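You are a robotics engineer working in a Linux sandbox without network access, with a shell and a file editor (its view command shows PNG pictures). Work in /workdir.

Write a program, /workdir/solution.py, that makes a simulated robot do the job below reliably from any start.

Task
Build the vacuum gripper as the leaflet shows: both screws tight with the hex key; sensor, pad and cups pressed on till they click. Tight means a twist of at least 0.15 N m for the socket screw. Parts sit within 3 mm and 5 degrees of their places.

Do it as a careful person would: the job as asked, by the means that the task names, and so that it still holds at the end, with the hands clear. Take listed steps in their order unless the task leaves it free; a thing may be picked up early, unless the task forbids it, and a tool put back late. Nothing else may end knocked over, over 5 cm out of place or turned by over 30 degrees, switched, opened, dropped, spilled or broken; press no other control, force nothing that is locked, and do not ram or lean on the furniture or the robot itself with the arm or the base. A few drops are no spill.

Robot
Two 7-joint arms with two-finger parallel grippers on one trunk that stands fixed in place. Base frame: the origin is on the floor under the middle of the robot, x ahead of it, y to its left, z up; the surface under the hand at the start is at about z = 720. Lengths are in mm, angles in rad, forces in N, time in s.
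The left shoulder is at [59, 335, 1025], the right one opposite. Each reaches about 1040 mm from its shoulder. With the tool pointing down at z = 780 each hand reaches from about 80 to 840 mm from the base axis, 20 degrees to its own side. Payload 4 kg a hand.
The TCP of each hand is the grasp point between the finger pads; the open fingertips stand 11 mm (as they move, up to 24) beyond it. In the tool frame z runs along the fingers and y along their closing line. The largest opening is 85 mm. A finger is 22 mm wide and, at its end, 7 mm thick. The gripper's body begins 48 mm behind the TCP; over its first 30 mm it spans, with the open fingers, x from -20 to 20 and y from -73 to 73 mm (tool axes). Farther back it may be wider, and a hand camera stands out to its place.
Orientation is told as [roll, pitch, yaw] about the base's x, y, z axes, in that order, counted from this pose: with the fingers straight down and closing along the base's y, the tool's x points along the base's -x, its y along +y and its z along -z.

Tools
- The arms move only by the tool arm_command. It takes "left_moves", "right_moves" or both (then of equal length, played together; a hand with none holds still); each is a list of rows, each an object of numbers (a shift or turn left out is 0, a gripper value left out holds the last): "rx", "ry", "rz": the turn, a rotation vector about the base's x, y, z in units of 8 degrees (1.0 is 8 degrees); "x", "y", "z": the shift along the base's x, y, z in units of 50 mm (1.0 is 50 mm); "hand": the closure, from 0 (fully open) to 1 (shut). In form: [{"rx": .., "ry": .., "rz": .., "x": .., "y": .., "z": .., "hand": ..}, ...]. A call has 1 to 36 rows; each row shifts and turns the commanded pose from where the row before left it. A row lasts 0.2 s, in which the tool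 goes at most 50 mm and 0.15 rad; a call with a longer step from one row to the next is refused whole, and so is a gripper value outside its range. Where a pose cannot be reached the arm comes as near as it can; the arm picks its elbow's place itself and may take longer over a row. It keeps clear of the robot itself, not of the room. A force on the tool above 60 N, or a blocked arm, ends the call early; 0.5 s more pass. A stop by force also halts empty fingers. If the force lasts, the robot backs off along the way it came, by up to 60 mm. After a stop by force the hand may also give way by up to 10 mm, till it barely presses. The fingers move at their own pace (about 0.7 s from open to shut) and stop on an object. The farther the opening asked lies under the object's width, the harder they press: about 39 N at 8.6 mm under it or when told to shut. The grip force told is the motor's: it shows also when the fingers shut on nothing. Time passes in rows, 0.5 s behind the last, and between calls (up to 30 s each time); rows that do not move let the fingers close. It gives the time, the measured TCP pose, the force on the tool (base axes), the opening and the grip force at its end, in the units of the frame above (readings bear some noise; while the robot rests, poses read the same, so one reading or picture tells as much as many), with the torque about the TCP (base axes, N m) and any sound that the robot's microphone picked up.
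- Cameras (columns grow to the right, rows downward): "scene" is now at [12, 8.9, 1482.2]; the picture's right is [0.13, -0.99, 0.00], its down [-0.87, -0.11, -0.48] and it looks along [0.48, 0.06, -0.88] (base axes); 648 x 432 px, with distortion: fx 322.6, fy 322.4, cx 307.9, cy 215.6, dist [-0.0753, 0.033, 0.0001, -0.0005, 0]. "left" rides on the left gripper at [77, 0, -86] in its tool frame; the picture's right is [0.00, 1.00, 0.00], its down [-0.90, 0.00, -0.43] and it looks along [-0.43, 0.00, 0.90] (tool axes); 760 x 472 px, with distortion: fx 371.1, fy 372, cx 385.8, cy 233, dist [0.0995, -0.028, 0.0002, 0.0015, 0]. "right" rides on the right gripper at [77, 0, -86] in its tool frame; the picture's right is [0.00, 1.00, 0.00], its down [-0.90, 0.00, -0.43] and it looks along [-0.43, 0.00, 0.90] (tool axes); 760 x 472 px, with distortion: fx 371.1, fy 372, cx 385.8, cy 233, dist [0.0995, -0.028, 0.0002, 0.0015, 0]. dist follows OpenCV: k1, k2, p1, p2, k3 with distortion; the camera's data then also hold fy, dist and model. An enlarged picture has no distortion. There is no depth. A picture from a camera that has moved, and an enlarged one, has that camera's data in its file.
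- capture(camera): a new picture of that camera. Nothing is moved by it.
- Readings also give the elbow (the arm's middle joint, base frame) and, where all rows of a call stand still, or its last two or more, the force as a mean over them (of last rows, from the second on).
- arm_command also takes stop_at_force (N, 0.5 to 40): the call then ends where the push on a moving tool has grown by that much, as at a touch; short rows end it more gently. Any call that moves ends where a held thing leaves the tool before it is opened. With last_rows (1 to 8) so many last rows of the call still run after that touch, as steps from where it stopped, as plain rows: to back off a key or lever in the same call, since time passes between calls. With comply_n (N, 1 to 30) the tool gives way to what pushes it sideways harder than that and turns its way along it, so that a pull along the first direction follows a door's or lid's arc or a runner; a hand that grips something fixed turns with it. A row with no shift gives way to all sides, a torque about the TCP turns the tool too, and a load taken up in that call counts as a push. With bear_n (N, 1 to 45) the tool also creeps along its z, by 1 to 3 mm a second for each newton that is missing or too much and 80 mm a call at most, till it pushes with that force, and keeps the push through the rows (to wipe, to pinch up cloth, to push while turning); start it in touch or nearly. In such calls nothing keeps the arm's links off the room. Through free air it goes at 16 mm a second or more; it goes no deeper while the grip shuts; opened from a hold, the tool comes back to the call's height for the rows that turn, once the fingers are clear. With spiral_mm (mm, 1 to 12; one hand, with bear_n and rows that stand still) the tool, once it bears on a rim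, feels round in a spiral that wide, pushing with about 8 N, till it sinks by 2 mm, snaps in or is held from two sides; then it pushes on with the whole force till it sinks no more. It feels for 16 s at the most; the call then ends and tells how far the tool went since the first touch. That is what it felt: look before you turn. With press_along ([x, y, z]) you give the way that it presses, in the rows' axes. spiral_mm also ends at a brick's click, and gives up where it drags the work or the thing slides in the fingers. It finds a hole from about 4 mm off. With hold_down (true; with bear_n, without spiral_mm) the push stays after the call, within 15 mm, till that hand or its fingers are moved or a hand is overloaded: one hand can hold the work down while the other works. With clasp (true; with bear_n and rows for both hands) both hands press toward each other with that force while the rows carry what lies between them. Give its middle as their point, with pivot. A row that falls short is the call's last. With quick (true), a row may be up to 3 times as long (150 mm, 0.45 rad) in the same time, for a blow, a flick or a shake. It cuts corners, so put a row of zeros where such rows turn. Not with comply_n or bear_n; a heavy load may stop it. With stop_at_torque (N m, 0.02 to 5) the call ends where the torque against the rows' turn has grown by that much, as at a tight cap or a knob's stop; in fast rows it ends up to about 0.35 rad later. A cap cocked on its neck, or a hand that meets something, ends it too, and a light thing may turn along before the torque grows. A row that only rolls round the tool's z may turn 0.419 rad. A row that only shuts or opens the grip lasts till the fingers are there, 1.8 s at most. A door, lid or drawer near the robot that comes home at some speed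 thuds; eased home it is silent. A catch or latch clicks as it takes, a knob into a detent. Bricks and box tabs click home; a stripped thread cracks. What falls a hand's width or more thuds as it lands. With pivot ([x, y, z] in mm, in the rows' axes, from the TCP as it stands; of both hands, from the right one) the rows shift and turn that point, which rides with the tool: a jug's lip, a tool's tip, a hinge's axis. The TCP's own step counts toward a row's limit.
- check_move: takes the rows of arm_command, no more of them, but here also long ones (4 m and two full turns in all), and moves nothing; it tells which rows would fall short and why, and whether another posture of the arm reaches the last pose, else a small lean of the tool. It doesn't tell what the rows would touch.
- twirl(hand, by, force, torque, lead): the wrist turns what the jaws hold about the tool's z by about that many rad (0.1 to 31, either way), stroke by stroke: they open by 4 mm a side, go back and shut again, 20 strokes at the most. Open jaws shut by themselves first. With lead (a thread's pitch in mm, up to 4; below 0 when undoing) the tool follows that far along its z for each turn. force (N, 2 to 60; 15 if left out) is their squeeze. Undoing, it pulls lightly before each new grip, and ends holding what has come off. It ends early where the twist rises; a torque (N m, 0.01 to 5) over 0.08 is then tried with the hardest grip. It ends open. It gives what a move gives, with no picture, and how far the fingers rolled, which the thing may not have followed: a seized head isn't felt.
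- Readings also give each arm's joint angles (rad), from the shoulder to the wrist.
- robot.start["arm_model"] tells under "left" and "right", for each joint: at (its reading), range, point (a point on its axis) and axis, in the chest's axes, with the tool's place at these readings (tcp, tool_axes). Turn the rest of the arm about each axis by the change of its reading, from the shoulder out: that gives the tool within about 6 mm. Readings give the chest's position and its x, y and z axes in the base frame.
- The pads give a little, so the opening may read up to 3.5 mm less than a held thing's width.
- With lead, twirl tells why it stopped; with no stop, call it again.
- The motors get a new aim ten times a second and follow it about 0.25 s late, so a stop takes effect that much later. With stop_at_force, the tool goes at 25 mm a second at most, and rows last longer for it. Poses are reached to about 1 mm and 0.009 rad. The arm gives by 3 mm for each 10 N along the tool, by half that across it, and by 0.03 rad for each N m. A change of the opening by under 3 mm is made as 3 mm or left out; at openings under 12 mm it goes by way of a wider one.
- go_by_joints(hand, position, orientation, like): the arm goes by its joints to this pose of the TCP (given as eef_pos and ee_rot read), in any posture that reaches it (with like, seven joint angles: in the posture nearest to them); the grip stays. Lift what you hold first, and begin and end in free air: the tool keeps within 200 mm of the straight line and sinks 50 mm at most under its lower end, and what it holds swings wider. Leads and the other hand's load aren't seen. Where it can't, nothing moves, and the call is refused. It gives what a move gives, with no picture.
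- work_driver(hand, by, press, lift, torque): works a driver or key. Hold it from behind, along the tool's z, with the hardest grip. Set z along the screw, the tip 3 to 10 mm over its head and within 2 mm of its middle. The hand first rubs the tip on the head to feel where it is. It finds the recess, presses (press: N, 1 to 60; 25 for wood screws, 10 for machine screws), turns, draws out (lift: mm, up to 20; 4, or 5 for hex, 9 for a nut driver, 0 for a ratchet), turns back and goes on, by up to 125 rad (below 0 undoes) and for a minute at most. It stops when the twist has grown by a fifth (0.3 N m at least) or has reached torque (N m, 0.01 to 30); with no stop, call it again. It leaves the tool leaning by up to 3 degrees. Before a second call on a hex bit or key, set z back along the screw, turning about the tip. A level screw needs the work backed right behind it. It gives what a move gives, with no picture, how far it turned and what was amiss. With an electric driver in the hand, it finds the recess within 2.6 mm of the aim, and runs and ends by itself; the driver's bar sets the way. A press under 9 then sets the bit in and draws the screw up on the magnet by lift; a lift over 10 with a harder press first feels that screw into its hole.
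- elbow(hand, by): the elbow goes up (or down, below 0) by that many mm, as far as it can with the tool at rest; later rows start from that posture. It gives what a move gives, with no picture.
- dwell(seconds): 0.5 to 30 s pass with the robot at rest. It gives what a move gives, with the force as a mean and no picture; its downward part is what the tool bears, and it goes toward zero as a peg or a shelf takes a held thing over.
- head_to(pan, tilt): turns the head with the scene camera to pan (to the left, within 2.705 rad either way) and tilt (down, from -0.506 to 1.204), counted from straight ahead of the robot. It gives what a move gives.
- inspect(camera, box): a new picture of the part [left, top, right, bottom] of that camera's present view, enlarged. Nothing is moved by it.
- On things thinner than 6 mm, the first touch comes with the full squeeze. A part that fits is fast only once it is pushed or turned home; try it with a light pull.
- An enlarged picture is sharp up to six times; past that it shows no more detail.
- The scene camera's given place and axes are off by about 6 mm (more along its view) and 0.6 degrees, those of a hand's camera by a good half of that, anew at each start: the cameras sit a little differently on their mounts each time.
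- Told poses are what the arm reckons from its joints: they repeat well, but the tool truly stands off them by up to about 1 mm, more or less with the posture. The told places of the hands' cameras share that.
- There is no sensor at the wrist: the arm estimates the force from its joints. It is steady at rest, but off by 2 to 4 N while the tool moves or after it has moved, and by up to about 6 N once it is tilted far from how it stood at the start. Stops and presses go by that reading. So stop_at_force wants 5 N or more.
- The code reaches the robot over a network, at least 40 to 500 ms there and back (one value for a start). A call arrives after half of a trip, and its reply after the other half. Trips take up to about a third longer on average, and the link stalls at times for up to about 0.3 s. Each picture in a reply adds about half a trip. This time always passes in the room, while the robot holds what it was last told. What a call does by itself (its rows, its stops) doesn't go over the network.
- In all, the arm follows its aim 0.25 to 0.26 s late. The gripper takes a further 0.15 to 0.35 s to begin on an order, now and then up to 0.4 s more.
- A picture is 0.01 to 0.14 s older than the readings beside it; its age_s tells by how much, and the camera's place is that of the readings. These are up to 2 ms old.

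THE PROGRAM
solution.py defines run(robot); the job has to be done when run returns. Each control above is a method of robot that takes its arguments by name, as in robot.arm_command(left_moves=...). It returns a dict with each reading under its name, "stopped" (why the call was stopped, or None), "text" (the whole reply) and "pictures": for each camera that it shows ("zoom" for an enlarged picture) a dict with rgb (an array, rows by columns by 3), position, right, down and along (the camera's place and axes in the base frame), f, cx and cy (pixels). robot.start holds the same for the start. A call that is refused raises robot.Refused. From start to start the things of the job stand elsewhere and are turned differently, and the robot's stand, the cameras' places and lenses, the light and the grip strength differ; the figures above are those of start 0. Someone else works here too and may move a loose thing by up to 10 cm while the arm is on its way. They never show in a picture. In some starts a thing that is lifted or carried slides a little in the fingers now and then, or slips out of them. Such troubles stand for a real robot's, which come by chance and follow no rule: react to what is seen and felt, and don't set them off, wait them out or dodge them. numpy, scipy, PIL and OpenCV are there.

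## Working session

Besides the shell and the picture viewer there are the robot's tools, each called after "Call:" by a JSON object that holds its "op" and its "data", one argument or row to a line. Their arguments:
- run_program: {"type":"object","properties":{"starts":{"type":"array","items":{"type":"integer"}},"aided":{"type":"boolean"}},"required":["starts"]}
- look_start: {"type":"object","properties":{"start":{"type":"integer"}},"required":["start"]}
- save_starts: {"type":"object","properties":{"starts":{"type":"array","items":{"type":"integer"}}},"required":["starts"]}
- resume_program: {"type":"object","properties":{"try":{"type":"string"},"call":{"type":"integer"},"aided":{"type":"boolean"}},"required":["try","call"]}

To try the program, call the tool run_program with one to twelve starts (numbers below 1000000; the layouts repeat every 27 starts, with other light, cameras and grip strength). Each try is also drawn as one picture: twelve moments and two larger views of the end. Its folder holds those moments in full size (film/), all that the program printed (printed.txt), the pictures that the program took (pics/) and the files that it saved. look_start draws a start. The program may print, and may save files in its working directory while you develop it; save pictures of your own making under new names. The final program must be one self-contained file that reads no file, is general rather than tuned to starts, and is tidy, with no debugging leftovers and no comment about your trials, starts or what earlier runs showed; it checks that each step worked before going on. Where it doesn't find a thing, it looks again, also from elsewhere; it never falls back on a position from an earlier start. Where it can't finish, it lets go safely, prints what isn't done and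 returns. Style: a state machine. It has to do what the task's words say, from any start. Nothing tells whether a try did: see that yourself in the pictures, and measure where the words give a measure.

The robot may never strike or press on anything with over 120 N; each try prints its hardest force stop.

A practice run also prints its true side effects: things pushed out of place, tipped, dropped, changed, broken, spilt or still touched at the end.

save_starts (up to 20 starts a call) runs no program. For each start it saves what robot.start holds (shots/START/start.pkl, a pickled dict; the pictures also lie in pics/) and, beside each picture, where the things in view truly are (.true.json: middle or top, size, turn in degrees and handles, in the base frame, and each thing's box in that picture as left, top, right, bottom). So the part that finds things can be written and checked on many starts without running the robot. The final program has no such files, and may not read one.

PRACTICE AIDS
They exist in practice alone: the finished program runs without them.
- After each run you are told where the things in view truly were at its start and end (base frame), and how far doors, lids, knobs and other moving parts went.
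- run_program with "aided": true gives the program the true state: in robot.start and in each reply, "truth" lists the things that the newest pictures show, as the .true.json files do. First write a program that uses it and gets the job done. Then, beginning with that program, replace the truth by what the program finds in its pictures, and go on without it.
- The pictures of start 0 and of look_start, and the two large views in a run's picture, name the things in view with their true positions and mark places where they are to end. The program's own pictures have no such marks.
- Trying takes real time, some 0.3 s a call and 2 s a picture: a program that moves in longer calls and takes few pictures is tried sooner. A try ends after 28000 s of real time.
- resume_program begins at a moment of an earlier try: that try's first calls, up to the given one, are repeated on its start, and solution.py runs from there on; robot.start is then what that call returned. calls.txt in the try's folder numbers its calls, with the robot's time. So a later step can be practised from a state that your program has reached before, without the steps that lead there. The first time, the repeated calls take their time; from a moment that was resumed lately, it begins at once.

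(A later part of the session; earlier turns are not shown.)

```bash
cd /workdir && cat src/k_hand.py
```

```text
# ---------------------------------------------------------------------------------------------
# A hand's skills
# ---------------------------------------------------------------------------------------------

CLUTTER = box(0, 0, 0, 28, 900, 900)
CALIBRATION_VIEWS = ((0, 0.45, 230, 0.4), (1.6, 0.35, 200, 0), (2.4, 0.3, 260, 0),
                     (0, 0.3, 230, -0.4), (-1.6, 0.35, 200, 0), (-2.4, 0.3, 260, 0))
GLARE = 0.75
PRESS_LIMIT = 52.0
TIGHT_TORQUE = 0.4
HEIGHTS = [[(0, 0, height)] * 2 for height in (90, 120, 160, 200, 250)]
DETOURS = np.random.default_rng(0).uniform((-120, -150, 70), (40, 150, 250), (40, 2, 3))
PROBES = sorted(((1.6 * i + 0.8 * (j % 2), 1.4 * j) for i in range(-5, 6) for j in range(-2, 3)), key=lambda p: np.hypot(p[0], 1.5 * p[1]))


class Hand:
    """An arm with its camera.

    held is the thing in the fingers, grip its pose in the tool frame, visit the last one made with it.
    stand and plate are the poses of the stand and the mounted plate as this hand measures them.
    """

    def __init__(self, robot, name):
        self.arm = Arm(robot, name)
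        self.camera = Camera(self.arm)
        self.bench = self.other = self.stand = self.plate = None
        self.held = self.grip = self.visit = None
        self.parked = False

    @property
    def hold(self):
        return self.visit.hold

    # Moving about

    def park(self):
        if not self.parked:
            self.move(self.arm.parking, STROKE)
            self.parked = True

    def travel(self, goal, width=None):
        """Goes to the goal round all that is known to be in the way, once the other hand is parked."""
        self.other.park()
        self.parked = False
        self.move(goal, width)

    def move(self, goal, width):
        arm, route = self.arm, [goal]
        if self.bench:
            obstacles, least = self.surroundings(), np.inf
            ends = [(pose.p, self.gap(obstacles, pose, width or arm.opening)) for pose in (arm.pose, goal)]
            for candidate in self.routes(goal):
                risk = self.risk(candidate, obstacles, ends, width or arm.opening, least)
                least, route = min((least, route), (risk, candidate), key=lambda r: r[0])
                if least <= 0:
                    break
            if least > 18:
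                raise Trouble("there is no free way")
        arm.go([(pose, 35 if self.held else 45) for pose in route], width)
        arm.raise_elbow()

    def routes(self, goal):
        """Routes to the goal: the straight one, then ever higher ones, then detours."""
        arm = self.arm
        yield [goal]
        for shifts in [*HEIGHTS, *DETOURS]:
            corners = [arm.within_reach(end + (x, y, max(TABLE + height - end.p[2], 0)))
                       for end, (x, y, height) in zip((arm.pose, goal), shifts)]
            if not shifts[0][0] or all(np.isfinite(arm.strain(pose.p, pose.R)) for pose in corners):
                yield [*corners, goal]

    def surroundings(self):
        bench = self.bench
        return Obstacles(bench.hurdles(self.held) + bench.fixed([CLUTTER]) + [self.arm.parked_other()])

    def gap(self, obstacles, tool, width, most=25.0):
        gap = clearance(obstacles, tool, width, most)
        return min(gap, obstacles.gap((tool @ self.grip)(self.held.kind.shape.skin), most)) if self.held else gap

    def risk(self, route, obstacles, ends, width, enough):
        """How much nearer than wanted the route comes to an obstacle; near its ends it may come as near as they are."""
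        risk = -1.0
        for a, b in zip([self.arm.pose] + route, route):
            for pose in self.arm.between(a, b, 20):
                wanted = min(24, *(gap - 2 + 0.2 * np.linalg.norm(pose.p - end) for end, gap in ends))
                risk = max(risk, wanted - self.gap(obstacles, pose, width))
                if risk >= enough:
                    return risk
        return risk

    def back_off(self, distance=STANDOFF):
        pose = self.arm.pose
        self.arm.go([(pose + -distance * pose.axis, 15)])

    # Looking

    def calibrate(self, stand):
        """Finds the camera's error, the table's colour and the stand's pose; tells how well they fit."""
        arm, camera, aim = self.arm, self.camera, stand(UP * 40)
        views = []
        for twist, lean, distance, aside in CALIBRATION_VIEWS:
            R = arm.leaning(aim, lean, twist)
            pose = arm.within_reach(Pose(aim - R @ camera.mount(distance * unit([aside, -0.12, 1])), R), 725)
            self.travel(pose + UP * max(0, TABLE + 140 - pose.p[2]), STROKE)
            views.append(camera.shoot(aim, 150))
        camera.table = table_colour(views)
        self.stand, camera.error, share = calibrate(views, stand)
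        self.plate = self.stand + UP * PLATE_LEVEL
        return share

    def observe(self, point, field, slant=0.5, distance=230, earlier=(), but=(), shrink=1):
        """Takes a picture of the point, from another side than the earlier views; None if there is no place for that."""
        sights = [s for s in sight_lines(slant) if all(angle(s, point - v.pose.p) > 1.2 * slant for v in earlier)]
        screens, obstacles = Obstacles(self.bench.screens(*but)), self.surroundings()
        options = [(cost + 8 * screens.hide(point + 8 * RING[::6], point - farther * distance * sight).mean() + 3.5 * farther, pose)
                   for farther in (1, 1.2, 1.45)
                   for sight, (cost, pose) in zip(sights, self.camera.vantages(point, sights, farther * distance))]
        free = (pose for cost, pose in sorted(options, key=lambda option: option[0])
                if cost < 50 and self.gap(obstacles, pose, STROKE) > 24)
        for pose in itertools.islice(free, 3):
            with contextlib.suppress(Trouble):
                self.travel(pose)
                return self.camera.shoot(point, field, shrink)
        return None

    def locate(self, kind, place, *but):
        """The pose of a thing of this kind near the place, from two or three sides; None if there is none."""
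        views, pose, value = [], None, 0.0
        for look in range(3):
            view = self.observe(place, kind.field, earlier=views[-1:], but=but, shrink=kind.shrink)
            views += [view] if view else []
            if look and views:
                pose, value = recognise(kind, views, place, self.bench, *but)
                if not view or abs(value - kind.proof) > 0.15:
                    break
        return pose if value > kind.proof else None

    def refit(self, thing, pose, slack, frame=np.eye(3), views=None):
        """The thing's pose near the given one, from where the camera is or from these views, and its merit."""
        kind, place = thing.kind, pose(thing.kind.shape.middle)
        views = views or [self.camera.shoot(place, kind.field - 15, kind.shrink)]
        shots = kind.shots(views, place, self.bench.screens(thing))
        pose = fit(kind.shape, pose, shots, [3.0] + SPANS, slack, frame)[0]
        return pose, merit(kind, pose, shots, GLARE if kind.colour in (black, white) else 0.0)

    def measure_grip(self):
        """Looks how the held thing lies in the fingers; tells how far it has slid. A cup is pressed oval there."""
        arm, thing, kind, shape = self.arm, self.held, self.held.kind, self.held.kind.shape
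        self.check_hold()
        tool = arm.pose
        closing = tool.R[:, 1]
        squashed = np.eye(3) - np.outer(closing, closing) * max(1 - arm.opening / 21.7, 0) * (shape is CUP)
        thing.pose = tool @ self.grip
        middle = thing.middle
        before = Pose(middle - squashed @ thing.pose.R @ shape.middle, squashed @ thing.pose.R)
        view = self.camera.shoot(middle, kind.field - 15, kind.shrink)
        sight = unit(middle - view.pose.p)
        frame = np.array([np.cross(closing, sight), closing, sight]).T
        spin = 0.03 if shape is PLATE else 0.005
        pose, value = self.refit(thing, before, [1.5, 0.3, 0.2, 0.01, 0.03, spin], frame, [view])
        if value < kind.proof + 0.1 or np.linalg.norm(pose(shape.middle) - middle) > 1.5:
            lies = [turn(a * closing) @ before.R for a in np.arange(-0.8, 0.81, 0.1)]
            found = guesses(shape, kind.shots([view], middle, []), middle, lies, 8, 8)[:4]
            for guess in [pose] + [onto_fingers(guess, before, tool, view, shape) for _, guess in found]:
                other, better = self.refit(thing, guess, [1.5, 0.3, 1.5, 0.01, 0.06, spin], frame, [view])
                pose, value = max((pose, value), (other, better - 0.06), key=lambda f: f[1])
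        if value < kind.proof - 0.15:
            return 0.0
        thing.pose = Pose(pose.p, Rotation.from_matrix(np.linalg.solve(squashed, pose.R)).as_matrix())
        self.grip = tool.inverse() @ thing.pose
        return np.linalg.norm(pose(shape.skin) - before(shape.skin), axis=1).max()

    def measure_key(self):
        """Finds the tip of the key that is held from behind: by a touch on the bare table, and by a look at it there."""
        arm = self.arm
        spot = np.array([*self.bench.bare_spot(self.held, arm.side, 30)[:2], TABLE])
        R = arm.leaning(spot)
        tool = Pose(spot - R @ self.grip.p, R)
        self.travel(tool + 40 * UP)
        self.check_hold()
        short = arm.feel(tool + -8 * UP, step=4)
        if short > 14:
            short = arm.feel(tool + -8 * UP, step=4)
        arm.rest()
        key = arm.pose @ self.grip
        if short > 2:
            self.grip = arm.pose.inverse() @ (key + UP * (TABLE - key.p[2]))
        arm.go([(arm.pose + 45 * UP, 15)])
        self.check_hold()
        key = arm.pose @ self.grip
        shot = Shot(self.camera.shoot(key.p, 50, 2), key.p, KEY_TIP.radius, screens=[HANDLE.moved(key)])
        guess = guesses(KEY_TIP, [shot], key(KEY_TIP.middle), [key.R], 10, 0)[0][1]
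        tip, share, _ = fit(KEY_TIP, guess, [shot], SPANS, [3, 3, 0, 0, 0, 0])
        if share > 0.65 and abs(arm.pose.local(tip.p)[1]) < 2.5:
            self.grip = arm.pose.inverse() @ tip

    def measure_work(self):
        """Measures the mounted plate, or the stand while there is none, from where the camera is."""
        plate = next((thing for thing in self.bench.of_kind(KINDS["plate"]) if thing.seat), None)
        view = self.camera.shoot(self.plate(UP * 15), 170)
        self.held.pose = self.arm.pose @ self.grip
        if plate:
            pose, value = self.refit(plate, self.plate, [1.5, 1.5, 1, 0.003, 0.003, 0.02], views=[view])
            if value > 0.25:
                self.plate = plate.pose = pose
        else:
            screens = [s for thing in self.bench.things for s in thing.solids]
            shot = Shot(view, self.stand.p, STAND.radius, screens=screens)
            pose, share, count = fit(STAND, self.stand, [shot], SPANS[1:], [0.7, 0.7, 0.5, 0, 0, 0.005])
            self.plate = (pose if share * count > 25 else self.stand) + UP * PLATE_LEVEL

    # Taking up and putting down

    def still_holds(self):
        """Whether the held thing keeps the fingers from closing as far as they are told."""
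        self.arm.rest()
        return self.arm.opening > self.hold.width - self.hold.squeeze + 1.5

    def check_hold(self):
        if not self.still_holds():
            raise Slipped(f"the {self.held.kind.name} is no longer in the fingers")

    def pick(self, thing, visit):
        """Grips the thing as planned, after a last look at it, and lifts it clear."""
        arm, hold = self.arm, visit.hold
        arm.tried.append(visit.tool)
        thing.misses += 1
        self.travel(visit.tool + -STANDOFF * visit.tool.axis, min(visit.opening, STROKE))
        tilts = 0.02 * (min(thing.pose.tilt, np.pi - thing.pose.tilt) > 0.01)
        pose, value = self.refit(thing, visit.pose, [2, 2, 0.5, tilts, tilts, 0.06])
        thing.sure = False
        if value < thing.kind.proof - 0.1 or np.linalg.norm(pose.p - visit.pose.p) > 4:
            raise Trouble(f"the {thing.kind.name} is not seen where it was")
        tool = pose @ visit.pose.inverse() @ visit.tool
        if not arm.approach(tool):
            self.back_off()
            raise Trouble(f"something is in the way of the fingers at the {thing.kind.name}")
        arm.settle(tool, 0.7)
        missed = tool.local(arm.pose.p) * [1, 0, 1]
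        arm.set_width(hold.width - hold.squeeze)
        arm.rest()
        if not -hold.give < arm.opening - hold.width < 3 or arm.read("grip_force") < 2:
            arm.set_width(visit.opening)
            self.back_off()
            raise Trouble(f"the fingers did not get the {thing.kind.name}")
        self.held, self.grip, self.visit = thing, tool.inverse() @ pose + -missed, visit
        thing.seat, thing.misses = None, 0
        arm.go([(tool + shift, 12) for shift in visit.way])

    def push(self, thing, tool, shift):
        """Pushes the thing along with the shut fingertips, from this tool pose on."""
        arm, clear = self.arm, tool + -STANDOFF * tool.axis
        arm.tried.append(tool)
        self.travel(clear, 0.0)
        thing.sure, thing.misses = False, 0
        if arm.approach(tool):
            arm.approach(tool + shift)
            thing.pose += arm.pose.p - tool.p
            arm.feel(tool)
        arm.go([(clear, 15)])

    def hover(self, goals, height):
        """Brings the held thing over the best of the goals, as it really lies in the fingers; gives the visit."""
        for _ in range(3):
            grips = [(self.grip.inverse(), 0.0, self.hold)]
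            visits = (best_visit(self.bench, self.arm, self.held, grips, goals, daring) for daring in DARINGS)
            visit = next((visit for visit in visits if visit), None)
            if not visit:
                break
            self.visit = visit
            self.arm.tried.append(visit.tool)
            self.travel(visit.tool + UP * height)
            if self.held.kind.shape is KEY or self.measure_grip() < 3:
                return visit
        raise Trouble(f"the {self.held.kind.name} cannot be put there as it lies in the fingers")

    def let_go(self):
        thing, arm = self.held, self.arm
        thing.pose, thing.sure = arm.pose @ self.grip, False
        arm.set_width(self.visit.opening)
        self.held = None
        self.back_off()

    def lay_down(self, poses):
        """Lays the held thing on the table, in the best of these poses."""
        visit = self.hover([(pose, 0.0) for pose in poses], 35)
        tool = visit.pose @ self.grip.inverse()
        if self.arm.feel(tool) > 8:
            self.arm.feel(tool)
        self.let_go()

    def put_aside(self):
        """Lays the held thing on a free spot or, failing that, lowers it where it is till it touches something."""
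        for _ in range(3):
            try:
                return self.lay_down(resting_poses(self.bench, self.held))
            except Trouble:
                if not self.held or not self.still_holds():
                    raise
        self.arm.approach(self.arm.pose + UP * (TABLE - self.arm.pose.p[2]))
        return self.let_go()

    def insert(self, seat):
        """Puts the held thing on its pins or in its hole, and lets go. Where it meets a rim, it is tried a little aside."""
        arm, middle, on_work = self.arm, seat.kind.shape.middle, seat is not KEY_SEAT
        frame = self.plate if on_work else self.stand + UP * PLATE_LEVEL
        visit = self.hover(seat.goals(frame), seat.entry - seat.drops[0] + 22)
        depth = seat.entry - (visit.pose(middle) - seat.pose(frame)(middle))[2]
        closing, goal = unit(visit.tool.R[:, 1] * [1, 1, 0]), visit.pose
        for attempt, (across, along) in enumerate(PROBES[:7 if on_work else 29]):
            if on_work:
                if attempt and self.measure_grip() > 3:
                    raise Slipped(f"the {seat.kind.name} has slid in the fingers")
                self.measure_work()
                goal = self.plate @ frame.inverse() @ visit.pose
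            if self.lower(goal @ self.grip.inverse() + (across * np.cross(closing, UP) + along * closing), depth):
                self.let_go()
                return
            arm.go([(arm.pose + UP * (24 if on_work else 9), 10)])
        raise Trouble(f"the {seat.kind.name} does not go into its place")

    def lower(self, tool, depth):
        """Lowers the held thing straight to this tool pose, over the last depth mm of which it is guided; tells if it went in."""
        arm, above = self.arm, tool + UP * (depth + 4)
        if not arm.approach(above):
            return False
        arm.settle(above, 0.35)
        return arm.feel(tool, step=3 if depth < 15 else 5) < depth - min(0.35 * depth, 10)

    # Pressing and screwing

    def pressing_pose(self, thing, seat):
        """The cost and the tool pose for laying the shut fingertips on top of the thing."""
        top = seat.pose(self.plate)(UP * (thing.kind.shape.height + 1))
        tips = np.array([(11 * a, 7 * b, fingertip(0)) for a, b in CORNERS])
        hurdles, options = Obstacles(self.bench.hurdles(thing)), [(np.inf, None)]
        for lean, twist in itertools.product(np.arange(0, 0.45, 0.05), np.arange(-4, 5) * np.pi / 8):
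            R = self.arm.leaning(top, lean, twist)
            lowest = np.average(tips, 0, np.exp(-(tips @ R[2]) / 0.4))
            pose = Pose(top - R @ lowest, R)
            if clearance(hurdles, pose, 0, 4) > 3:
                options.append((self.arm.strain(pose.p + 15 * UP, R) + (lean / 0.12) ** 2, pose))
        return min(options, key=lambda option: option[0])

    def press(self, tool):
        """Presses down with the shut fingertips, in small steps, till there is a click; tells if there was one."""
        arm = self.arm
        self.travel(tool + UP * 25, 0.0)
        arm.rest()
        if arm.approach(tool + UP * 5):
            arm.settle(tool + UP * 5)
        arm.rest()
        idle, pushed = arm.force, np.zeros(3)
        if arm.feel(tool + -4 * UP, step=2.5) > 0.8:
            for _ in range(12):
                arm.rest()
                load = arm.force - idle
                if "snap" in arm.sounds or load[2] > PRESS_LIMIT - 4:
                    break
                # Under load the arm gives way sideways too, which would jam the part: the steps make up for it.
                step = np.array([*(0.22 * load[:2]), -min(2.2, 0.3 * (PRESS_LIMIT - load[2]))])
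                pushed += step
                if arm.play([dict(zip("xyz", map(float, step / 50)))]):
                    pushed[:] = 0
                    break
        arm.play([dict(zip("xyz", map(float, shift / 50))) for shift in (-pushed, 12 * UP, 25 * UP)])
        return "snap" in arm.sounds

    def over_screw(self, tip, twist=0.0):
        """The most upright tool pose within reach that has the held key's tip at this point."""
        arm = self.arm
        for lean in np.arange(0, 0.2, 0.004):
            R = arm.leaning(tip, lean, twist)
            tool = Pose(tip - R @ self.grip.p, R)
            if np.linalg.norm(tool.p - WRIST_TO_TCP * tool.axis - arm.shoulder) < 730:
                break
        return tool

    def drive(self, screw):
        """Turns the screw in with the held key, and keeps track of how far it has sunk; tells if it got tight."""
        arm, seat = self.arm, screw.seat
        self.travel(arm.within_reach(self.over_screw(screw.pose(UP * SCREW.height) + 40 * UP), 729))
        self.check_hold()
        self.measure_work()
        loose = seat.pose(self.plate)(UP * SCREW.height)
        tip = loose + UP * (6 - min(screw.sunk, SCREW_TRAVEL - 2))
        if not arm.approach(self.over_screw(tip)):
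            self.back_off()
            raise Trouble("the key met something over the screw")
        for _ in range(8):
            twist = wrap(lean_and_yaw(arm.pose.R)[1] - arm.azimuth(loose) - np.pi)
            arm.settle(self.over_screw(tip, twist))
            stopped = arm.call("work_driver", hand=arm.name, by=90, press=10, lift=5, torque=TIGHT_TORQUE)
            screw.sunk += arm.reply["turned"] * SCREW_PITCH / (2 * np.pi)
            if stopped:
                break
            tip = arm.pose(self.grip.p) + 4.5 * UP
        down = screw.sunk > SCREW_TRAVEL - 1 or arm.pose(self.grip.p)[2] < loose[2] - SCREW_TRAVEL - 2
        self.back_off(35)
        return "twist has" in (stopped or "") and down


def onto_fingers(guess, before, tool, view, shape):
    """A guess at a held thing's pose, slid along the line of sight to where it is nearest to its last pose."""
    middle = guess(shape.middle)
    ray = unit(middle - view.pose.p)
    shift = (before(shape.middle) - middle) @ ray * ray
    shift -= (middle + shift - before(shape.middle)) @ tool.R[:, 1] * tool.R[:, 1]
    return guess + shift
```

```bash
cd /workdir && cat src/l_job.py; cat dev.py; cat wrapper.py
```

```text
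# ---------------------------------------------------------------------------------------------
# The job
# ---------------------------------------------------------------------------------------------

TROUBLES_PER_STEP = 15
ROUNDS_PER_STEP = 70
SEATED = 0.55
KEY_REACH = KEY.height - 36 + fingertip(16)
KEY_GRIPS = [(Pose(KEY_REACH * UP, R), 0.0, KEY_FROM_BEHIND) for R in KEY_FROM_BEHIND.tools]


class Job:
    """The state machine. Each state is a method that gives the next state, or None at the end."""

    def __init__(self, robot):
        self.robot = robot
        self.left, self.right = self.hands = Hand(robot, "left"), Hand(robot, "right")
        self.left.other, self.right.other = self.right, self.left
        self.bench = None
        self.done, self.tight = {}, set()
        self.seat = self.thing = self.take = self.leave = None
        self.troubles = self.rounds = self.searches = self.presses = 0
        self.slipped = False

    def run(self):
        state = self.find_bench
        while state:
            try:
                state = state()
            except (Trouble, self.robot.Refused) as trouble:
                print(f"{state.__name__}: {trouble}")
                self.troubles += 1
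                self.slipped = isinstance(trouble, Slipped)
                if self.troubles > TROUBLES_PER_STEP + 3:
                    state = self.report
                elif self.troubles > TROUBLES_PER_STEP:
                    state = self.finish
                else:
                    state = self.recover

    # What the states share

    @property
    def arms(self):
        return [hand.arm for hand in self.hands]

    @property
    def hand(self):
        """The hand that does the present carry."""
        return next((hand for hand in self.hands if self.take and hand.arm is self.take.arm), None)

    def hand_for(self, place):
        """The hand that is at work if the place is not far over on the other side, else the one on that side."""
        return max(self.hands, key=lambda hand: hand.arm.side * place[1] + (0 if hand.parked else 140))

    def missing(self, kind):
        return sum(seat.kind is kind for seat in SEATS + [KEY_SEAT]) - len(self.bench.of_kind(kind))

    def scan(self, points, slant):
        """Yields pictures till all these points of the table have been seen."""
        screens = Obstacles(self.bench.screens())
        while len(points):
            hands = [self.hand_for(point) for point in points]
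            hand = min(hands, key=lambda hand: hand.parked)
            own = points[[other is hand for other in hands]]
            first = own[(own[:, 1] * hand.arm.side - 0.1 * abs(own[:, 0] - hand.arm.pose.p[0])).argmax()]
            near = own[np.linalg.norm(own - first, axis=1) < 135]
            aim = near[(np.linalg.norm(near[:, None] - points, axis=2) < 135).sum(1).argmax()]
            view = hand.observe(aim, 230, slant, 300)
            points = points[np.linalg.norm(points - aim, axis=1) > 70]
            if view:
                hidden = Obstacles(view.hand).hide(points, view.pose.p) | screens.hide(points, view.pose.p)
                points = points[hidden | ~view.inside(view.project(points), 25)]
                yield view

    def search(self, kinds, around, radius, thorough=False):
        """Looks over the table round a place, and adds the missing things of these kinds that it finds."""
        bench, kinds = self.bench, [kind for kind in kinds if self.missing(kind)]
        if not kinds:
            return
        points = bench.stand([(x, y, 15) for x in range(-375, 286, 30) for y in range(-585, 586, 30)])
        points = points[np.linalg.norm((points - around)[:, :2], axis=1) < radius]
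        points = points[~Obstacles(bench.sheet(10)).hide(points, bench.stand((-400, 0, 2000)))]
        for kind, seen in sightings(kinds, self.scan(points, 0.55 if thorough else 0.25), bench, thorough).items():
            places = [place for value, place in seen[:self.missing(kind) + 3] if value > kind.proof - (0.3 if thorough else 0.15)]
            while places and self.missing(kind):
                likely = places[:self.missing(kind)]
                place = places.pop(int(np.argmin([self.hand_for(place).parked for place in likely])))
                pose = self.hand_for(place).locate(kind, place)
                if pose and all(np.linalg.norm(pose(kind.shape.middle) - thing.middle) > 8 for thing in bench.of_kind(kind)):
                    bench.things.append(Thing(kind, pose))

    def make_sure(self, thing):
        """Finds a thing again that may have moved, or forgets it if it is not near where it was."""
        pose = self.hand_for(thing.middle).locate(thing.kind, thing.middle, thing)
        if pose:
            thing.pose, thing.sure = pose, True
        else:
            self.bench.things.remove(thing)
            for thorough in (False, True):
                self.search([thing.kind], thing.middle, 150, thorough)

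    def errand(self, things, goals):
        """Plans the next carry of one of the things, or of a thing that is in their way."""
        bench, best = self.bench, (np.inf,)
        for thing in things:
            best = min(best, (*plan(bench, self.arms, thing, goals), thing), key=lambda b: b[0])
            if best[0] < CARRY_COST + 2.5:
                break
        if np.isinf(best[0]):
            best = self.unblock(things[0], goals)
        _, self.take, self.leave, self.thing = best
        return self.pick if self.take and self.thing.misses % 5 < 4 else self.push

    def unblock(self, thing, goals):
        """A carry that frees the thing of a neighbour, else one that passes closer to what is in the way."""
        bench = self.bench
        near = sorted((other for other in bench.things if other is not thing and not other.seat
                       and np.linalg.norm(other.middle - thing.middle) < 70 + other.kind.shape.radius + thing.kind.shape.radius),
                      key=lambda other: np.linalg.norm(other.middle - thing.middle))
        for count in range(1, len(near) + 1):
            if np.isfinite(plan(bench, self.arms, thing, goals, near[:count])[0]):
                aside = plan(bench, self.arms, near[count - 1], [])
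                if np.isfinite(aside[0]):
                    return *aside, near[count - 1]
        for daring in DARINGS[1:]:
            best = plan(bench, self.arms, thing, goals, daring=daring)
            if np.isfinite(best[0]):
                break
        return *best, thing

    def will_be_shut_in(self, thing):
        """Whether the thing will be much harder to take up once the steps before its own are done."""
        if np.linalg.norm(thing.middle - self.bench.stand.p) > 150 or thing.kind is KEY_SEAT.kind:
            return False
        earlier = list(itertools.takewhile(lambda seat: seat.kind is not thing.kind, SEATS))
        later = Bench(self.bench.stand, self.bench.leaflet)
        later.things = [other for other in self.bench.things if all(other.kind is not seat.kind for seat in earlier)]
        now = plan(later, self.arms, thing, [])[0]
        later.things += [Thing(seat.kind, seat.pose(self.right.plate)) for seat in earlier]
        return plan(later, self.arms, thing, [])[0] > now + 2.5

    def sits_right(self, hand, views):
        """Whether the pictures show the thing in its seat."""
        pose, value = hand.refit(self.thing, self.seat.pose(hand.plate), [0.8, 0.8, 2, 0.02, 0.02, 0.02], views=views)
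        return value > SEATED and self.seat.has(pose, hand.plate)

    def start_afresh(self):
        """Forgets the tries at a step once there is headway."""
        self.troubles = self.rounds = self.searches = self.presses = 0
        for arm in self.arms:
            arm.sounds, arm.tried = "", []

    # The states

    def find_bench(self):
        for hand in self.hands:
            hand.park()
        self.left.arm.rest()
        view = View(self.robot.inspect(camera="scene", box=[0, 0, *self.robot.start["pictures"]["scene"]["rgb"].shape[1::-1]])["pictures"]["zoom"])
        stand = find_stand(view)
        leaflet, share = find_leaflet(view, stand)
        if share < 0.5:
            raise Trouble("the bench is not recognised")
        self.bench = self.left.bench = self.right.bench = Bench(stand, leaflet)
        self.bench.things.append(Thing(KEY_SEAT.kind, stand @ KEY_HOME, sure=False))
        return self.calibrate

    def calibrate(self):
        for hand in (self.right, self.left):
            if hand.calibrate(self.bench.stand) < 0.55:
                raise Trouble(f"the stand is not recognised by the {hand.arm.name} camera")
            self.bench.stand = hand.stand
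        return self.survey

    def survey(self):
        self.search(KINDS.values(), self.bench.stand.p, 480)
        return self.choose

    def choose(self):
        """Decides what is to be done next."""
        bench = self.bench
        self.rounds += 1
        if self.rounds > ROUNDS_PER_STEP:
            return self.finish
        unsure = [thing for thing in bench.things if not thing.sure]
        if unsure:
            self.make_sure(unsure[0])
            return self.choose
        key_is_home = any(bench.in_rack(key.pose) for key in bench.of_kind(KEY_SEAT.kind))
        self.seat = next((seat for seat in SEATS if seat not in self.done), None) if key_is_home else KEY_SEAT
        if self.seat not in (KEY_SEAT, GASKET_SEAT, PLATE_SEAT, *SCREW_SEATS) and len(self.tight) < len(SCREW_SEATS):
            return self.fetch_key
        if not self.seat:
            return self.finish
        if self.seat is PLATE_SEAT:
            for thing in bench.things:
                if not thing.seat and thing.kind is not PLATE_SEAT.kind and self.will_be_shut_in(thing):
                    return self.errand([thing], [])
        things = [thing for thing in bench.of_kind(self.seat.kind) if not thing.seat]
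        if not things:
            return self.look_again
        place = self.seat.pose(self.right.plate).p
        things.sort(key=lambda thing: np.linalg.norm(thing.middle - place))
        if self.seat is not KEY_SEAT and self.seat.has(things[0].pose, self.right.plate) and self.presses < 3:
            self.thing = things[0]
            return self.fasten
        if np.linalg.norm(things[0].middle - place) < 30:
            things = things[:1]
        return self.errand(things, self.seat.goals(self.right.plate))

    def look_again(self):
        """Looks at the seat, then searches round the stand and over the whole table, from ever other sides."""
        self.searches += 1
        if self.searches > 5:
            print(f"no {self.seat.kind.name} is found")
            return self.finish
        if self.searches == 1:
            self.bench.things.append(Thing(self.seat.kind, self.seat.pose(self.right.plate), sure=False))
        else:
            self.search([self.seat.kind], self.bench.stand.p, np.inf, thorough=self.searches > 2)
        return self.choose

    def pick(self):
        self.hand.pick(self.thing, self.take)
        return self.carry

    def push(self):
        """Pushes a thing that the fingers cannot get into the open."""
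        self.thing.sure = False
        self.thing.misses += 1
        found = plan_push(self.bench, self.arms, self.thing)
        if not found:
            raise Trouble(f"the {self.thing.kind.name} cannot be got at")
        arm, tool, shift = found
        next(hand for hand in self.hands if hand.arm is arm).push(self.thing, tool, shift)
        return self.choose

    def carry(self):
        at_seat = np.linalg.norm((self.leave.pose.p - self.seat.pose(self.right.plate).p)[:2]) < 20
        if not at_seat or self.thing.kind is not self.seat.kind:
            return self.lay_down
        return self.return_key if self.seat is KEY_SEAT else self.insert

    def lay_down(self):
        self.hand.lay_down([self.leave.pose])
        return self.choose

    def insert(self):
        self.presses = 0
        for arm in self.arms:
            arm.sounds = ""
        self.hand.insert(self.seat)
        return self.check

    def check(self):
        """Looks whether the thing has come to its seat."""
        hand, thing, seat = self.hand, self.thing, self.seat
        thing.pose = seat.pose(hand.plate)
        views = []
        for look in range(3):
            if look:
                view = hand.observe(thing.middle, thing.kind.field, earlier=views, but=[thing], shrink=thing.kind.shrink)
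                views = [view] if view else []
            if self.sits_right(hand, views):
                return self.fasten
        raise Trouble(f"the {seat.name} does not sit right")

    def fasten(self):
        """Presses the seated thing home if it has to click and has not yet."""
        if self.seat.click and not any("snap" in arm.sounds for arm in self.arms):
            self.presses += 1
            self.thing.sure = False
            poses = [(*hand.pressing_pose(self.thing, self.seat), hand) for hand in self.hands]
            _, tool, hand = min(poses, key=lambda p: p[0] + 1.5 * p[2].parked)
            if not tool or not hand.press(tool):
                raise Trouble(f"the {self.seat.name} did not click")
        self.thing.sure, self.thing.seat, self.done[self.seat] = True, self.seat, self.thing
        self.start_afresh()
        return self.choose

    def fetch_key(self):
        hand, self.thing = self.right, self.bench.of_kind(KEY_SEAT.kind)[0]
        self.take = best_visit(self.bench, hand.arm, self.thing, KEY_GRIPS, [(self.thing.pose, 0.0)])
        if not self.take:
            self.thing.sure = False
            raise Trouble("the key cannot be reached")
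        hand.pick(self.thing, self.take)
        return self.tighten

    def tighten(self):
        """Tightens the next screw. One that does not turn at all is looked at again."""
        hand, seat = self.right, next(seat for seat in SCREW_SEATS if seat not in self.tight)
        screw = self.done[seat]
        for _ in range(3):
            hand.measure_key()
            if np.linalg.norm((hand.grip.p - KEY_REACH * UP) * [1, 1, 0.3]) > 3:
                raise Trouble("the key has slid in the fingers")
            if hand.drive(screw):
                self.tight.add(seat)
                screw.pose += -SCREW_TRAVEL * UP
                self.start_afresh()
                return self.tighten if len(self.tight) < len(SCREW_SEATS) else self.return_key
        if screw.sunk < 0.5:
            del self.done[seat]
            screw.sure, screw.seat = False, None
        raise Trouble(f"the {seat.name} does not get tight")

    def return_key(self):
        if self.hand.hold is KEY_FROM_BEHIND:
            self.hand.measure_key()
        self.hand.insert(KEY_SEAT)
        return self.choose

    def recover(self):
        """Frees the hands after a trouble."""
        if not self.bench:
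            return self.find_bench
        if not (self.left.stand and self.right.stand):
            return self.calibrate
        hand = self.hand
        if not hand or not hand.held:
            return self.choose
        thing = hand.held
        if not hand.still_holds():
            hand.let_go()
            seat = next(seat for seat in (self.seat, KEY_SEAT, *SEATS) if seat.kind is thing.kind).pose(hand.plate)
            at_seat = np.linalg.norm((thing.pose.p - seat.p)[:2]) < 20
            thing.pose = seat if at_seat else thing.pose + UP * (TABLE + 12 - thing.middle[2])
        elif hand.hold is KEY_FROM_BEHIND:
            return self.return_key
        elif self.troubles % 4 and self.slipped:
            return self.carry
        else:
            hand.put_aside()
        return self.choose

    def finish(self):
        for hand in self.hands:
            if hand.held:
                hand.put_aside()
        for hand in self.hands:
            hand.park()
        return self.report

    def report(self):
        open_ = [seat.name for seat in SEATS if seat not in self.done]
        open_ += [f"tightening the {seat.name}" for seat in SCREW_SEATS if seat not in self.tight]
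        print("Not done: " + ", ".join(open_) if open_ else "The gripper is built.")


def run(robot):
    Job(robot).run()
"""Dev harness: tracing, pictures, checkpoints."""
import os,sys,time,pickle,glob,traceback,io
import prog as P
import numpy as np, cv2
cv2.setNumThreads(1)
np.set_printoptions(precision=1,suppress=True,linewidth=200)
NAMES={'suction cup':'cup','guide collar':'collar','cell sensor':'sensor','flange gasket':'gasket','lifting pad':'pad','socket screw':'screw','stem spring':'spring','gripper plate':'plate'}
class S: n=0; t=0.; depth=0; log=None; truth=None; job=None; rb=None; stop=None
def log(*a):
    S.log.write(f'{S.n:4d} {S.t:6.1f} '+'  '*S.depth+' '.join(fmt(x) for x in a)+'\n'); S.log.flush()
def fmt(x):
    if isinstance(x,str): return x
    if isinstance(x,P.Pose):
        return f'<{x.p[0]:.1f} {x.p[1]:.1f} {x.p[2]:.1f} t{np.degrees(x.tilt):.0f}@{np.degrees(np.arctan2(x.axis[1],x.axis[0])):.0f} y{np.degrees(x.yaw):.0f}>'
    if isinstance(x,P.Thing): return x.kind.name+str(x.middle)
    if isinstance(x,(P.Kind,P.Seat,P.Arm)): return x.name
    if isinstance(x,P.Hand): return x.arm.name[0].upper()
    if isinstance(x,P.Visit): return f'({x.arm.name} at {fmt(x.pose)} tool {fmt(x.tool)} w{x.hold.width} way{len(x.way)})'
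    if isinstance(x,(float,np.floating)): return f'{x:.2f}'
    if isinstance(x,np.ndarray): return str(x) if x.size<8 else f'arr{len(x)}'
    if isinstance(x,(list,tuple)): return '['+' '.join(fmt(y) for y in x)+']' if len(x)<5 else f'list{len(x)}'
    if isinstance(x,P.View): return f'v{getattr(x,"n","")}'
    if isinstance(x,(P.Job,P.Bench)): return ''
    if callable(x): return x.__name__
    return str(x)[:40]
def trace(owner,name,enter=True,after=None):
    f=getattr(owner,name)
    def g(*a,**k):
        head=name+' '+' '.join(fmt(x) for x in a)+''.join(f' {n}={fmt(v)}' for n,v in k.items())
        if enter: log(head)
        S.depth+=1; t0=time.process_time()
        try: r=f(*a,**k)
        except BaseException as e:
            S.depth-=1; log('!!',name,type(e).__name__,str(e)); raise
        S.depth-=1
        x=after(r,*a,**k) if after else ''
        if not enter: log(head,'->',r,x or '',f'cpu{time.process_time()-t0:.1f}' if time.process_time()-t0>1 else '')
        elif r is not None or x: log('=',name,r,x or '')
        return r
    g.__name__=name; setattr(owner,name,g)
def image(view,up=1): return cv2.resize(np.clip(255*(np.maximum(view.tone[...,::-1]**2-4,0)/330)**0.7,0,255).astype(np.uint8),None,fx=up,fy=up,interpolation=cv2.INTER_CUBIC)
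def overlay(tag,views,shape,pose,text=''):
    ims=[]
    for v in views[:3]:
        up=760/v.size[0]; im=image(v,up)
        if pose is not None:
            for u in P.Shot(v,pose.p,shape.radius).edges(shape,pose)[1]:
                u=(u+0.5)*up-0.5; cv2.circle(im,(int(u[0]*16),int(u[1]*16)),16,(0,255,255),-1,cv2.LINE_AA,4)
        ims.append(im)
    im=np.hstack(ims); cv2.putText(im,f'{S.n} {tag} {text}',(5,28),0,0.9,(0,255,0),2)
    cv2.imwrite(f'o{S.n:04d}_{tag}.jpg',im,[1,80])
def near_truth(kind,middle):
    T=[t for t in S.truth or [] if NAMES.get(t['name'])==kind.name]
    if not T: return ''
    t=min(T,key=lambda t:np.linalg.norm(middle-t['centre'])); return f"err{middle-t['centre']} tilt{t['tilt']}"
class Robot:
    def __init__(s,robot): s._r=robot; s.start=robot.start; s.Refused=robot.Refused
    def __getattr__(s,name):
        f=getattr(s._r,name)
        def g(**k):
            S.n+=1
            r=f(**k); S.t=r.get('time_s',S.t)
            if r.get('truth'): S.truth=r['truth']
            extra=[l for l in r['text'].split('\n') if l.startswith(('heard','stopped','turned'))]
            if name=='inspect':
                S.last=r['pictures']['zoom']
                if os.path.exists('/workdir/KEEP'):
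                    p=dict(S.last); p.pop('rgb'); a=[h.arm for h in S.job.hands if h.arm.name==k['camera']]; p['tool']=[(x.pose.p,x.pose.R,x.opening) for x in a]; p['camera']=k['camera']; pickle.dump(p,open(f'p{S.n:04d}.pkl','wb'))
            elif name not in('arm_command','dwell') or extra or 'spiral_mm' in k:
                h=k.get('hand') or ('left' if 'left_moves' in k else 'right')
                log('   .',name,{a:b for a,b in k.items() if 'moves' not in a}.__repr__(),'|'.join(extra)[:230],np.array(r[h+'_eef_pos']),'F',np.array(r[h+'_wrist_force']))
                if name=='work_driver' or 'spiral_mm' in k: log('   .',[l for l in r['text'].split('\n') if not l.startswith(('left_','right_','chest','head','time'))].__repr__())
            return r
        return g
def constants():
    C={('kind',n):k for n,k in P.KINDS.items()}; C.update({('seat',i):s for i,s in enumerate(P.SEATS+[P.KEY_SEAT])})
    C.update({('hold',n,i):h for n,H in P.HOLDS.items() for i,h in enumerate(H)}); C.update({('need',n,i):h for n,H in P.HOLDS_IN_NEED.items() for i,h in enumerate(H)}); C[('robot',)]=S.rb; return C
def save(job,path):
    ids={id(v):k for k,v in constants().items() if v is not None}
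    class Pk(pickle.Pickler):
        def persistent_id(s,o): return ids.get(id(o))
    for h in job.hands: h.arm.reply={k:v for k,v in h.arm.reply.items() if k!='pictures'}
    Pk(open(path,'wb')).dump((S.n,S.t,job))
class OldVisit:
    def __new__(c,*a): return P.Visit(*a) if len(a)==6 else P.Visit(*a[:4],a[3].width+9,a[4])
def restore(path):
    C=constants()
    class U(pickle.Unpickler):
        def persistent_load(s,i): return C[i]
        def find_class(s,m,n):
            return OldVisit if n=='Visit' else super().find_class(m,n)
    return U(open(path,'rb')).load()
def upgrade(job):
    job.__dict__.setdefault('presses',0); job.__dict__.setdefault('rounds',0)
    for h in job.hands: h.__dict__.setdefault('visit',None); h.__dict__.pop('hold',None)
    for h in job.hands: h.arm.__dict__.setdefault('tried',[])
    for t in job.bench.things if job.bench else []: t.__dict__.setdefault('sunk',0.); t.__dict__.setdefault('misses',0)
    return job
def install():
    J,H,A=P.Job,P.Hand,P.Arm
    choose=J.choose
    def chk(job):
        save(job,f'ck{S.n:04d}.pkl')
        if S.stop and S.stop(job): return None
        return choose(job)
    J.choose=chk
    for n in 'find_bench calibrate survey choose look_again pick lay_down insert check fasten fetch_key tighten inspect recover finish search make_sure unblock push'.split():
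        if hasattr(J,n): trace(J,n)
    trace(J,'sits_right',False); trace(J,'will_be_shut_in',False)
    for n in 'pick hover lay_down insert press drive push put_aside'.split(): trace(H,n)
    trace(J,'return_key'); trace(H,'still_holds',False,lambda r,h:f'op{h.arm.opening} gf{h.arm.read("grip_force")}')
    trace(H,'measure_key',False,lambda r,h:fmt(h.grip))
    fit=P.fit
    def ft(shape,pose,shots,*a,**k):
        r=fit(shape,pose,shots,*a,**k)
        if shape is P.KEY_TIP: log('tip',r[1],S.job.right.arm.pose.local(r[0].p)); overlay('tip',[shots[0].view],shape,r[0],f'{r[1]:.2f}')
        return r
    P.fit=ft
    trace(H,'lower',False)
    trace(H,'calibrate',False,lambda r,h,*a:fmt(h.stand)+str(h.camera.error))
    trace(H,'locate',False,lambda r,h,kind,*a:near_truth(kind,r(kind.shape.middle)) if r else '')
    trace(H,'measure_grip',False,lambda r,h:fmt(h.grip)+' '+fmt(h.held)+' op'+fmt(h.arm.opening)+' '+near_truth(h.held.kind,h.held.middle))
    trace(H,'measure_work',False,lambda r,h:fmt(h.plate))
    trace(H,'pressing_pose',False)
    trace(H,'let_go',False,lambda r,h:'')
    trace(A,'feel',False,lambda r,a,g,*x,**k:f'at{a.pose.p} F{a.force} op{a.opening}')
    trace(A,'settle',False,lambda r,a,g,*x,**k:f'off{a.pose.p-g.p}')
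    trace(A,'set_width',False,lambda r,a,w:f'op{a.opening} gf{a.read("grip_force")} F{a.force}')
    trace(A,'go',False,lambda r,a,*x,**k:f'q{np.array(a.read("joint angles"))}')
    trace(P,'plan',False); trace(P,'plan_push',False)
    shoot=P.Camera.shoot
    def sh(c,*a,**k):
        v=shoot(c,*a,**k); v.n=S.n; S.view=v; return v
    P.Camera.shoot=sh
    refit=H.refit
    def rf(h,thing,pose,slack,frame=np.eye(3),views=None,**k):
        r=refit(h,thing,pose,slack,frame,views,**k); m=thing.kind.shape.middle
        log('refit',thing.kind,r[1],'moved',r[0](m)-pose(m),f'turned{np.degrees(P.Rotation.from_matrix(r[0].R@pose.R.T).magnitude()):.1f}',near_truth(thing.kind,r[0](m)))
        overlay(thing.kind.name,views or [S.view],thing.kind.shape,r[0],f'{r[1]:.2f}'); return r
    H.refit=rf
    rec=P.recognise
    def rc(kind,views,place,*a,**k):
        r=rec(kind,views,place,*a,**k)
        if not k.get('quick'):
            log('recognise',kind,views,place,'->',*r); overlay('find_'+kind.name,views,kind.shape,r[0],f'{r[1]:.2f}')
        return r
    P.recognise=rc
    trace(P,'sightings',False,lambda r,*a:''.join(f'\n{S.n} {S.t:.0f} seen {k.name}: '+' '.join(f'{v:.2f}{p[:2].round()}' for v,p in s) for k,s in r.items()))
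    scan=J.scan
    def sc(*a,**k):
        ims=[]
        for v in scan(*a,**k):
            ims.append(cv2.resize(image(v),(380,236),interpolation=cv2.INTER_AREA)); yield v
        log('scan',len(ims),'views')
        ims+=[ims[0]*0]*(-len(ims)%4) if ims else []
        if ims: cv2.imwrite(f'o{S.n:04d}_scan.jpg',np.vstack([np.hstack(ims[i:i+4]) for i in range(0,len(ims),4)]),[1,85])
    J.scan=sc
    def pr(*a):
        print(f'[{S.n} {S.t:.0f}s]',*a); log('PRINT',*a)
    P.print=pr
def run(robot,stop=None,resume=None):
    S.log=open('log.txt','w'); S.rb=Robot(robot); S.stop=stop; S.truth=robot.start.get('truth'); install(); t0=time.time()
    try:
        if robot.start['time_s']>0:
            for f in sorted(glob.glob('/workdir/runs/*/ck*.pkl'),reverse=True):
                try: n,t,job=restore(f)
                except Exception: continue
                if abs(t-robot.start['time_s'])<0.6 and all(np.linalg.norm(np.array(robot.start[h.arm.name+'_eef_pos'])-h.arm.pose.p)<3 for h in job.hands): break
            else: raise SystemExit('no checkpoint')
            S.n=n; log('resumed',f)
            for h in job.hands: h.arm.reply=robot.start
            upgrade(job)
            job.find_bench=job.choose
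            if resume: resume(job)
        else: job=P.Job(S.rb)
        S.job=job; job.run()
    except Exception:
        log(traceback.format_exc()); print(traceback.format_exc()[-900:])
    print(f'calls {S.n} sim {S.t:.0f} real {time.time()-t0:.0f} cpu {time.process_time():.0f} MB {__import__("resource").getrusage(0).ru_maxrss//1024}')
import sys
sys.path.insert(0,'/workdir')
import dev
def run(robot): dev.run(robot)
```

```bash
cd /workdir && grep -h "seen spring" runs/021_*/log.txt | cut -c1-230; echo; grep -h "refit spring" runs/021_*/log.txt | awk '{for(i=1;i<=NF;i++) if($i=="spring"){print $(i+1); break}}' | sort -n | awk '{a[NR]=$1} END{print NR; for(i=1;i<=30;i++) printf "%s ", a[i]; print ""; print a[int(NR/4)], a[int(NR/2)]}'; cat t33.py | head -60
```

```text
111 246 seen spring: 0.77[ 543. -178.] 0.71[635.  84.] 0.70[588. 274.] 0.62[ 599. -322.] 0.62[449. 267.] 0.61[419. 123.] 0.54[ 705. -325.] 0.51[ 611. -222.] 0.49[ 496. -348.] 0.42[ 677. -273.] 0.42[ 606. -405.] 0.42[ 655. -329.] 0
724 1564 seen spring: 0.85[372.  47.] 0.31[ 535. -200.] 0.24[ 551. -200.] 0.12[567. 157.] 0.10[525.  61.] 0.09[623. -17.] 0.08[670. 171.] 0.08[525. 203.] 0.07[567.  62.] 0.07[523. 147.] 0.07[620. 156.] 0.06[620. 204.] 0.06[618.  5
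113 238 seen spring: 0.90[442. 186.] 0.80[827. 300.] 0.78[ 598. -290.] 0.77[607. 188.] 0.63[520. 116.] 0.59[558. 129.] 0.51[ 583. -143.] 0.48[ 711. -249.] 0.46[ 619. -184.] 0.44[ 695. -227.] 0.43[524. 212.] 0.43[ 689. -242.] 0.42[
925 1934 seen spring: 0.54[445. -41.] 0.25[524. 156.] 0.18[626. -33.] 0.13[ 529. -153.] 0.13[ 521. -185.] cpu2.8
105 206 seen spring: 0.88[682.   1.] 0.78[480. 343.] 0.68[546. 176.] 0.64[574. 333.] 0.63[642. -87.] 0.61[700. 237.] 0.46[ 547. -302.] 0.46[552.  70.] 0.44[484. 171.] 0.43[496. -51.] 0.37[ 552. -252.] 0.36[462. -67.] 0.35[ 496. -2
114 242 seen spring: 0.95[ 493. -222.] 0.90[ 489. -170.] 0.86[ 396. -153.] 0.74[790. 251.] 0.69[626.  90.] 0.64[ 707. -347.] 0.61[ 496. -349.] 0.56[643. -25.] 0.54[ 619. -392.] 0.49[701. 161.] 0.48[499. -46.] 0.48[618. 232.] 0.48[
113 230 seen spring: 0.87[420.  68.] 0.82[ 547. -174.] 0.81[ 769. -168.] 0.77[566. 252.] 0.64[645. 186.] 0.60[ 641. -206.] 0.60[ 628. -214.] 0.57[728. -78.] 0.56[ 667. -176.] 0.55[ 618. -150.] 0.54[662. 231.] 0.52[ 714. -149.] 0.5
108 237 seen spring: 0.87[700. 168.] 0.85[419. -70.] 0.74[682.  31.] 0.69[699. 236.] 0.58[ 735. -393.] 0.58[ 651. -276.] 0.53[ 627. -378.] 0.53[ 747. -233.] 0.51[ 710. -298.] 0.51[ 718. -339.] 0.50[594.  62.] 0.48[ 694. -311.] 0.4
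794 1968 seen spring: 0.81[593.  63.] 0.50[634.  87.] 0.41[573. 161.] 0.39[ 539. -213.] 0.35[ 508. -236.] 0.28[ 749. -222.] 0.25[520. 104.] 0.21[ 610. -153.] 0.21[ 518. -207.] 0.15[ 633. -205.] 0.13[ 643. -233.] 0.09[568. 105.] 0.
114 234 seen spring: 0.84[750. -44.] 0.79[666. 171.] 0.78[478. -13.] 0.72[500. 258.] 0.71[478. 128.] 0.62[540.  11.] 0.56[665. 241.] 0.56[497. -72.] 0.54[454.  -2.] 0.51[566. 291.] 0.46[452.  60.] 0.42[ 711. -249.] 0.41[ 590. -298
111 239 seen spring: 0.90[ 711. -182.] 0.81[505.  41.] 0.78[424.  26.] 0.72[661. 164.] 0.64[ 592. -272.] 0.57[ 625. -226.] 0.56[ 643. -279.] 0.53[ 695. -287.] 0.51[ 598. -177.] 0.51[ 461. -324.] 0.48[543. -61.] 0.47[ 674. -227.] 0
103 216 seen spring: 0.92[451. 226.] 0.87[766. 182.] 0.83[ 407. -159.] 0.75[523. 338.] 0.74[ 709. -189.] 0.72[516. -79.] 0.57[ 573. -201.] 0.56[696. 243.] 0.49[ 751. -229.] 0.48[ 579. -213.] 0.47[ 660. -248.] 0.44[ 491. -301.] 0.4
118 254 seen spring: 0.92[ 629. -283.] 0.84[588. 276.] 0.81[632.  85.] 0.72[ 542. -181.] 0.60[700. 189.] 0.59[450. 268.] 0.55[ 704. -323.] 0.54[ 602. -228.] 0.52[ 709. -218.] 0.51[ 691. -307.] 0.49[ 621. -314.] 0.49[ 642. -137.] 0
740 1676 seen spring: 0.48[ 551. -295.] 0.42[ 543. -264.] 0.28[ 658. -298.] 0.27[ 534. -298.] 0.27[ 658. -269.] 0.25[ 529. -266.] 0.21[ 626. -146.] 0.20[ 625. -298.] 0.19[ 635. -269.] 0.18[ 516. -294.] 0.08[ 578. -146.] cpu5.8
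782 1729 seen spring: 0.72[ 647. -138.] 0.54[ 710. -350.] 0.40[694.  36.] 0.39[ 565. -145.] 0.35[ 630. -139.] 0.33[ 541. -137.] 0.28[ 535. -267.] 0.27[ 651. -296.] 0.26[ 648. -308.] 0.26[ 543. -295.] 0.23[ 664. -279.] 0.23[ 636. -
850 1828 seen spring: 0.50[ 507. -290.] 0.49[ 660. -290.] 0.38[ 549. -289.] 0.28[623.  52.] 0.27[ 533. -285.] 0.23[ 554. -258.] 0.22[ 633. -285.] 0.19[ 665. -256.] 0.19[647. -75.] 0.17[512.  30.] 0.15[ 739. -240.] 0.08[521. 100.] 
892 1886 seen spring: 0.98[630. -45.] 0.81[547. -32.] 0.69[ 652. -135.] 0.61[606. -81.] 0.55[638. -20.] 0.54[ 711. -211.] 0.49[ 646. -123.] 0.47[ 616. -124.] 0.45[ 549. -129.] 0.42[ 604. -136.] 0.35[ 538. -128.] 0.33[595. -84.] 0.
1007 2043 seen spring: 0.78[447. 265.] 0.51[701.  96.] 0.47[ 531. -347.] 0.46[ 711. -218.] 0.43[ 547. -268.] 0.38[493. 229.] 0.34[ 660. -304.] 0.31[ 618. -263.] 0.29[ 546. -302.] 0.28[ 666. -273.] 0.28[606. -26.] 0.27[517. 115.] 0
115 231 seen spring: 0.88[424.  26.] 0.85[506.  40.] 0.69[663. 162.] 0.67[641. -88.] 0.64[699. 204.] 0.63[704. 326.] 0.61[ 592. -277.] 0.51[ 671. -228.] 0.50[ 645. -278.] 0.49[602. 342.] 0.49[ 711. -177.] 0.48[ 594. -170.] 0.45[ 7
659 1371 seen spring: 0.57[ 505. -243.] 0.43[549. -59.] 0.29[609.  25.] 0.27[ 602. -154.] 0.25[ 544. -206.] 0.24[ 639. -236.] 0.21[ 536. -236.] 0.18[ 515. -207.] 0.11[524. 108.] 0.10[ 643. -206.] 0.09[571. 155.] 0.08[571. 108.] 0.
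116 262 seen spring: 0.97[ 641. -323.] 0.76[ 394. -154.] 0.73[ 488. -170.] 0.72[789. 250.] 0.68[624.  87.] 0.56[ 640. -139.] 0.53[ 726. -378.] 0.52[ 619. -388.] 0.51[743. 213.] 0.47[ 714. -268.] 0.44[ 707. -351.] 0.44[ 602. -287.]

159
0.00 0.02 0.18 0.39 0.45 0.49 0.53 0.53 0.56 0.56 0.57 0.59 0.60 0.60 0.60 0.60 0.60 0.61 0.61 0.62 0.62 0.62 0.62 0.63 0.63 0.63 0.64 0.64 0.64 0.64 
0.66 0.77
from t32 import *
from multiprocessing import Pool
C=[c for c in cases() if c['last']]
for c in C: c['cls']='false' if (c['err'] is None and c['val']>0.15 and (c['run'],c['vs'][-1])!=('021_start13',916)) or (c['err'] or 0)>30 and c['val']<0.4 else 'lying' if c['tilt']>60 and (c['err'] or 0)<6 and c['val']>0.15 else 'up' if c['err'] is not None and c['err']<6 else None
up=sorted([c for c in C if c['cls']=='up'],key=lambda c:c['val']); C=[c for c in C if c['cls'] in('false','lying')]+up[:10]+up[10::12]
def sh(ends,coils=(),rs=(5.3,6.8)):
    return P.Shape([P.post(0,0,0,16,7)],[P.circle(0,0,z,r,30) for z in ends for r in rs]+[P.circle(0,0,z,6.8,14) for z in coils],[(0,0,6.8,1,6.8,15)],opaque=[P.post(0,0,ends[0],ends[1],6.8)])
VAR=[(sh((.4,15.6)),0),(P.Coil(6,.9,16),0),(P.Coil(6.1,.8,16),0),(P.Coil(6.1,.9,16.3),0)]
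def one(c):
    job,V=load(c); out=[]
    for s,te in VAR:
        K.shape,K.tint_edges=s,te; P.SPRING=s
        pose,val=P.recognise(K,V,c['place'],job.bench)
        if pose is None: out.append('-'); continue
        shots=K.shots(V,c['place'],job.bench.screens()); t=np.mean([x for x in (s_.tinted(s,pose) for s_ in shots) if x is not None] or [0])
        a=pose.axis*np.sign(pose.axis[0]); out.append(f"{val:.2f}/{t:.2f}"+(f" t{np.degrees(pose.tilt):.0f}@{np.degrees(np.arctan2(a[1],a[0])):.0f} z{pose(s.middle)[2]-720:.1f}" if c['cls']=='lying' or c['cls']=='up' and pose.tilt>.1 else ''))
    return f"{c['cls']} {c['run'][1:3]}_{c['run'][9:]} {c['vs'][-1]} "+' | '.join(out)
if __name__=='__main__':
    for r in sorted(Pool(2).map(one,C)): print(r)
```

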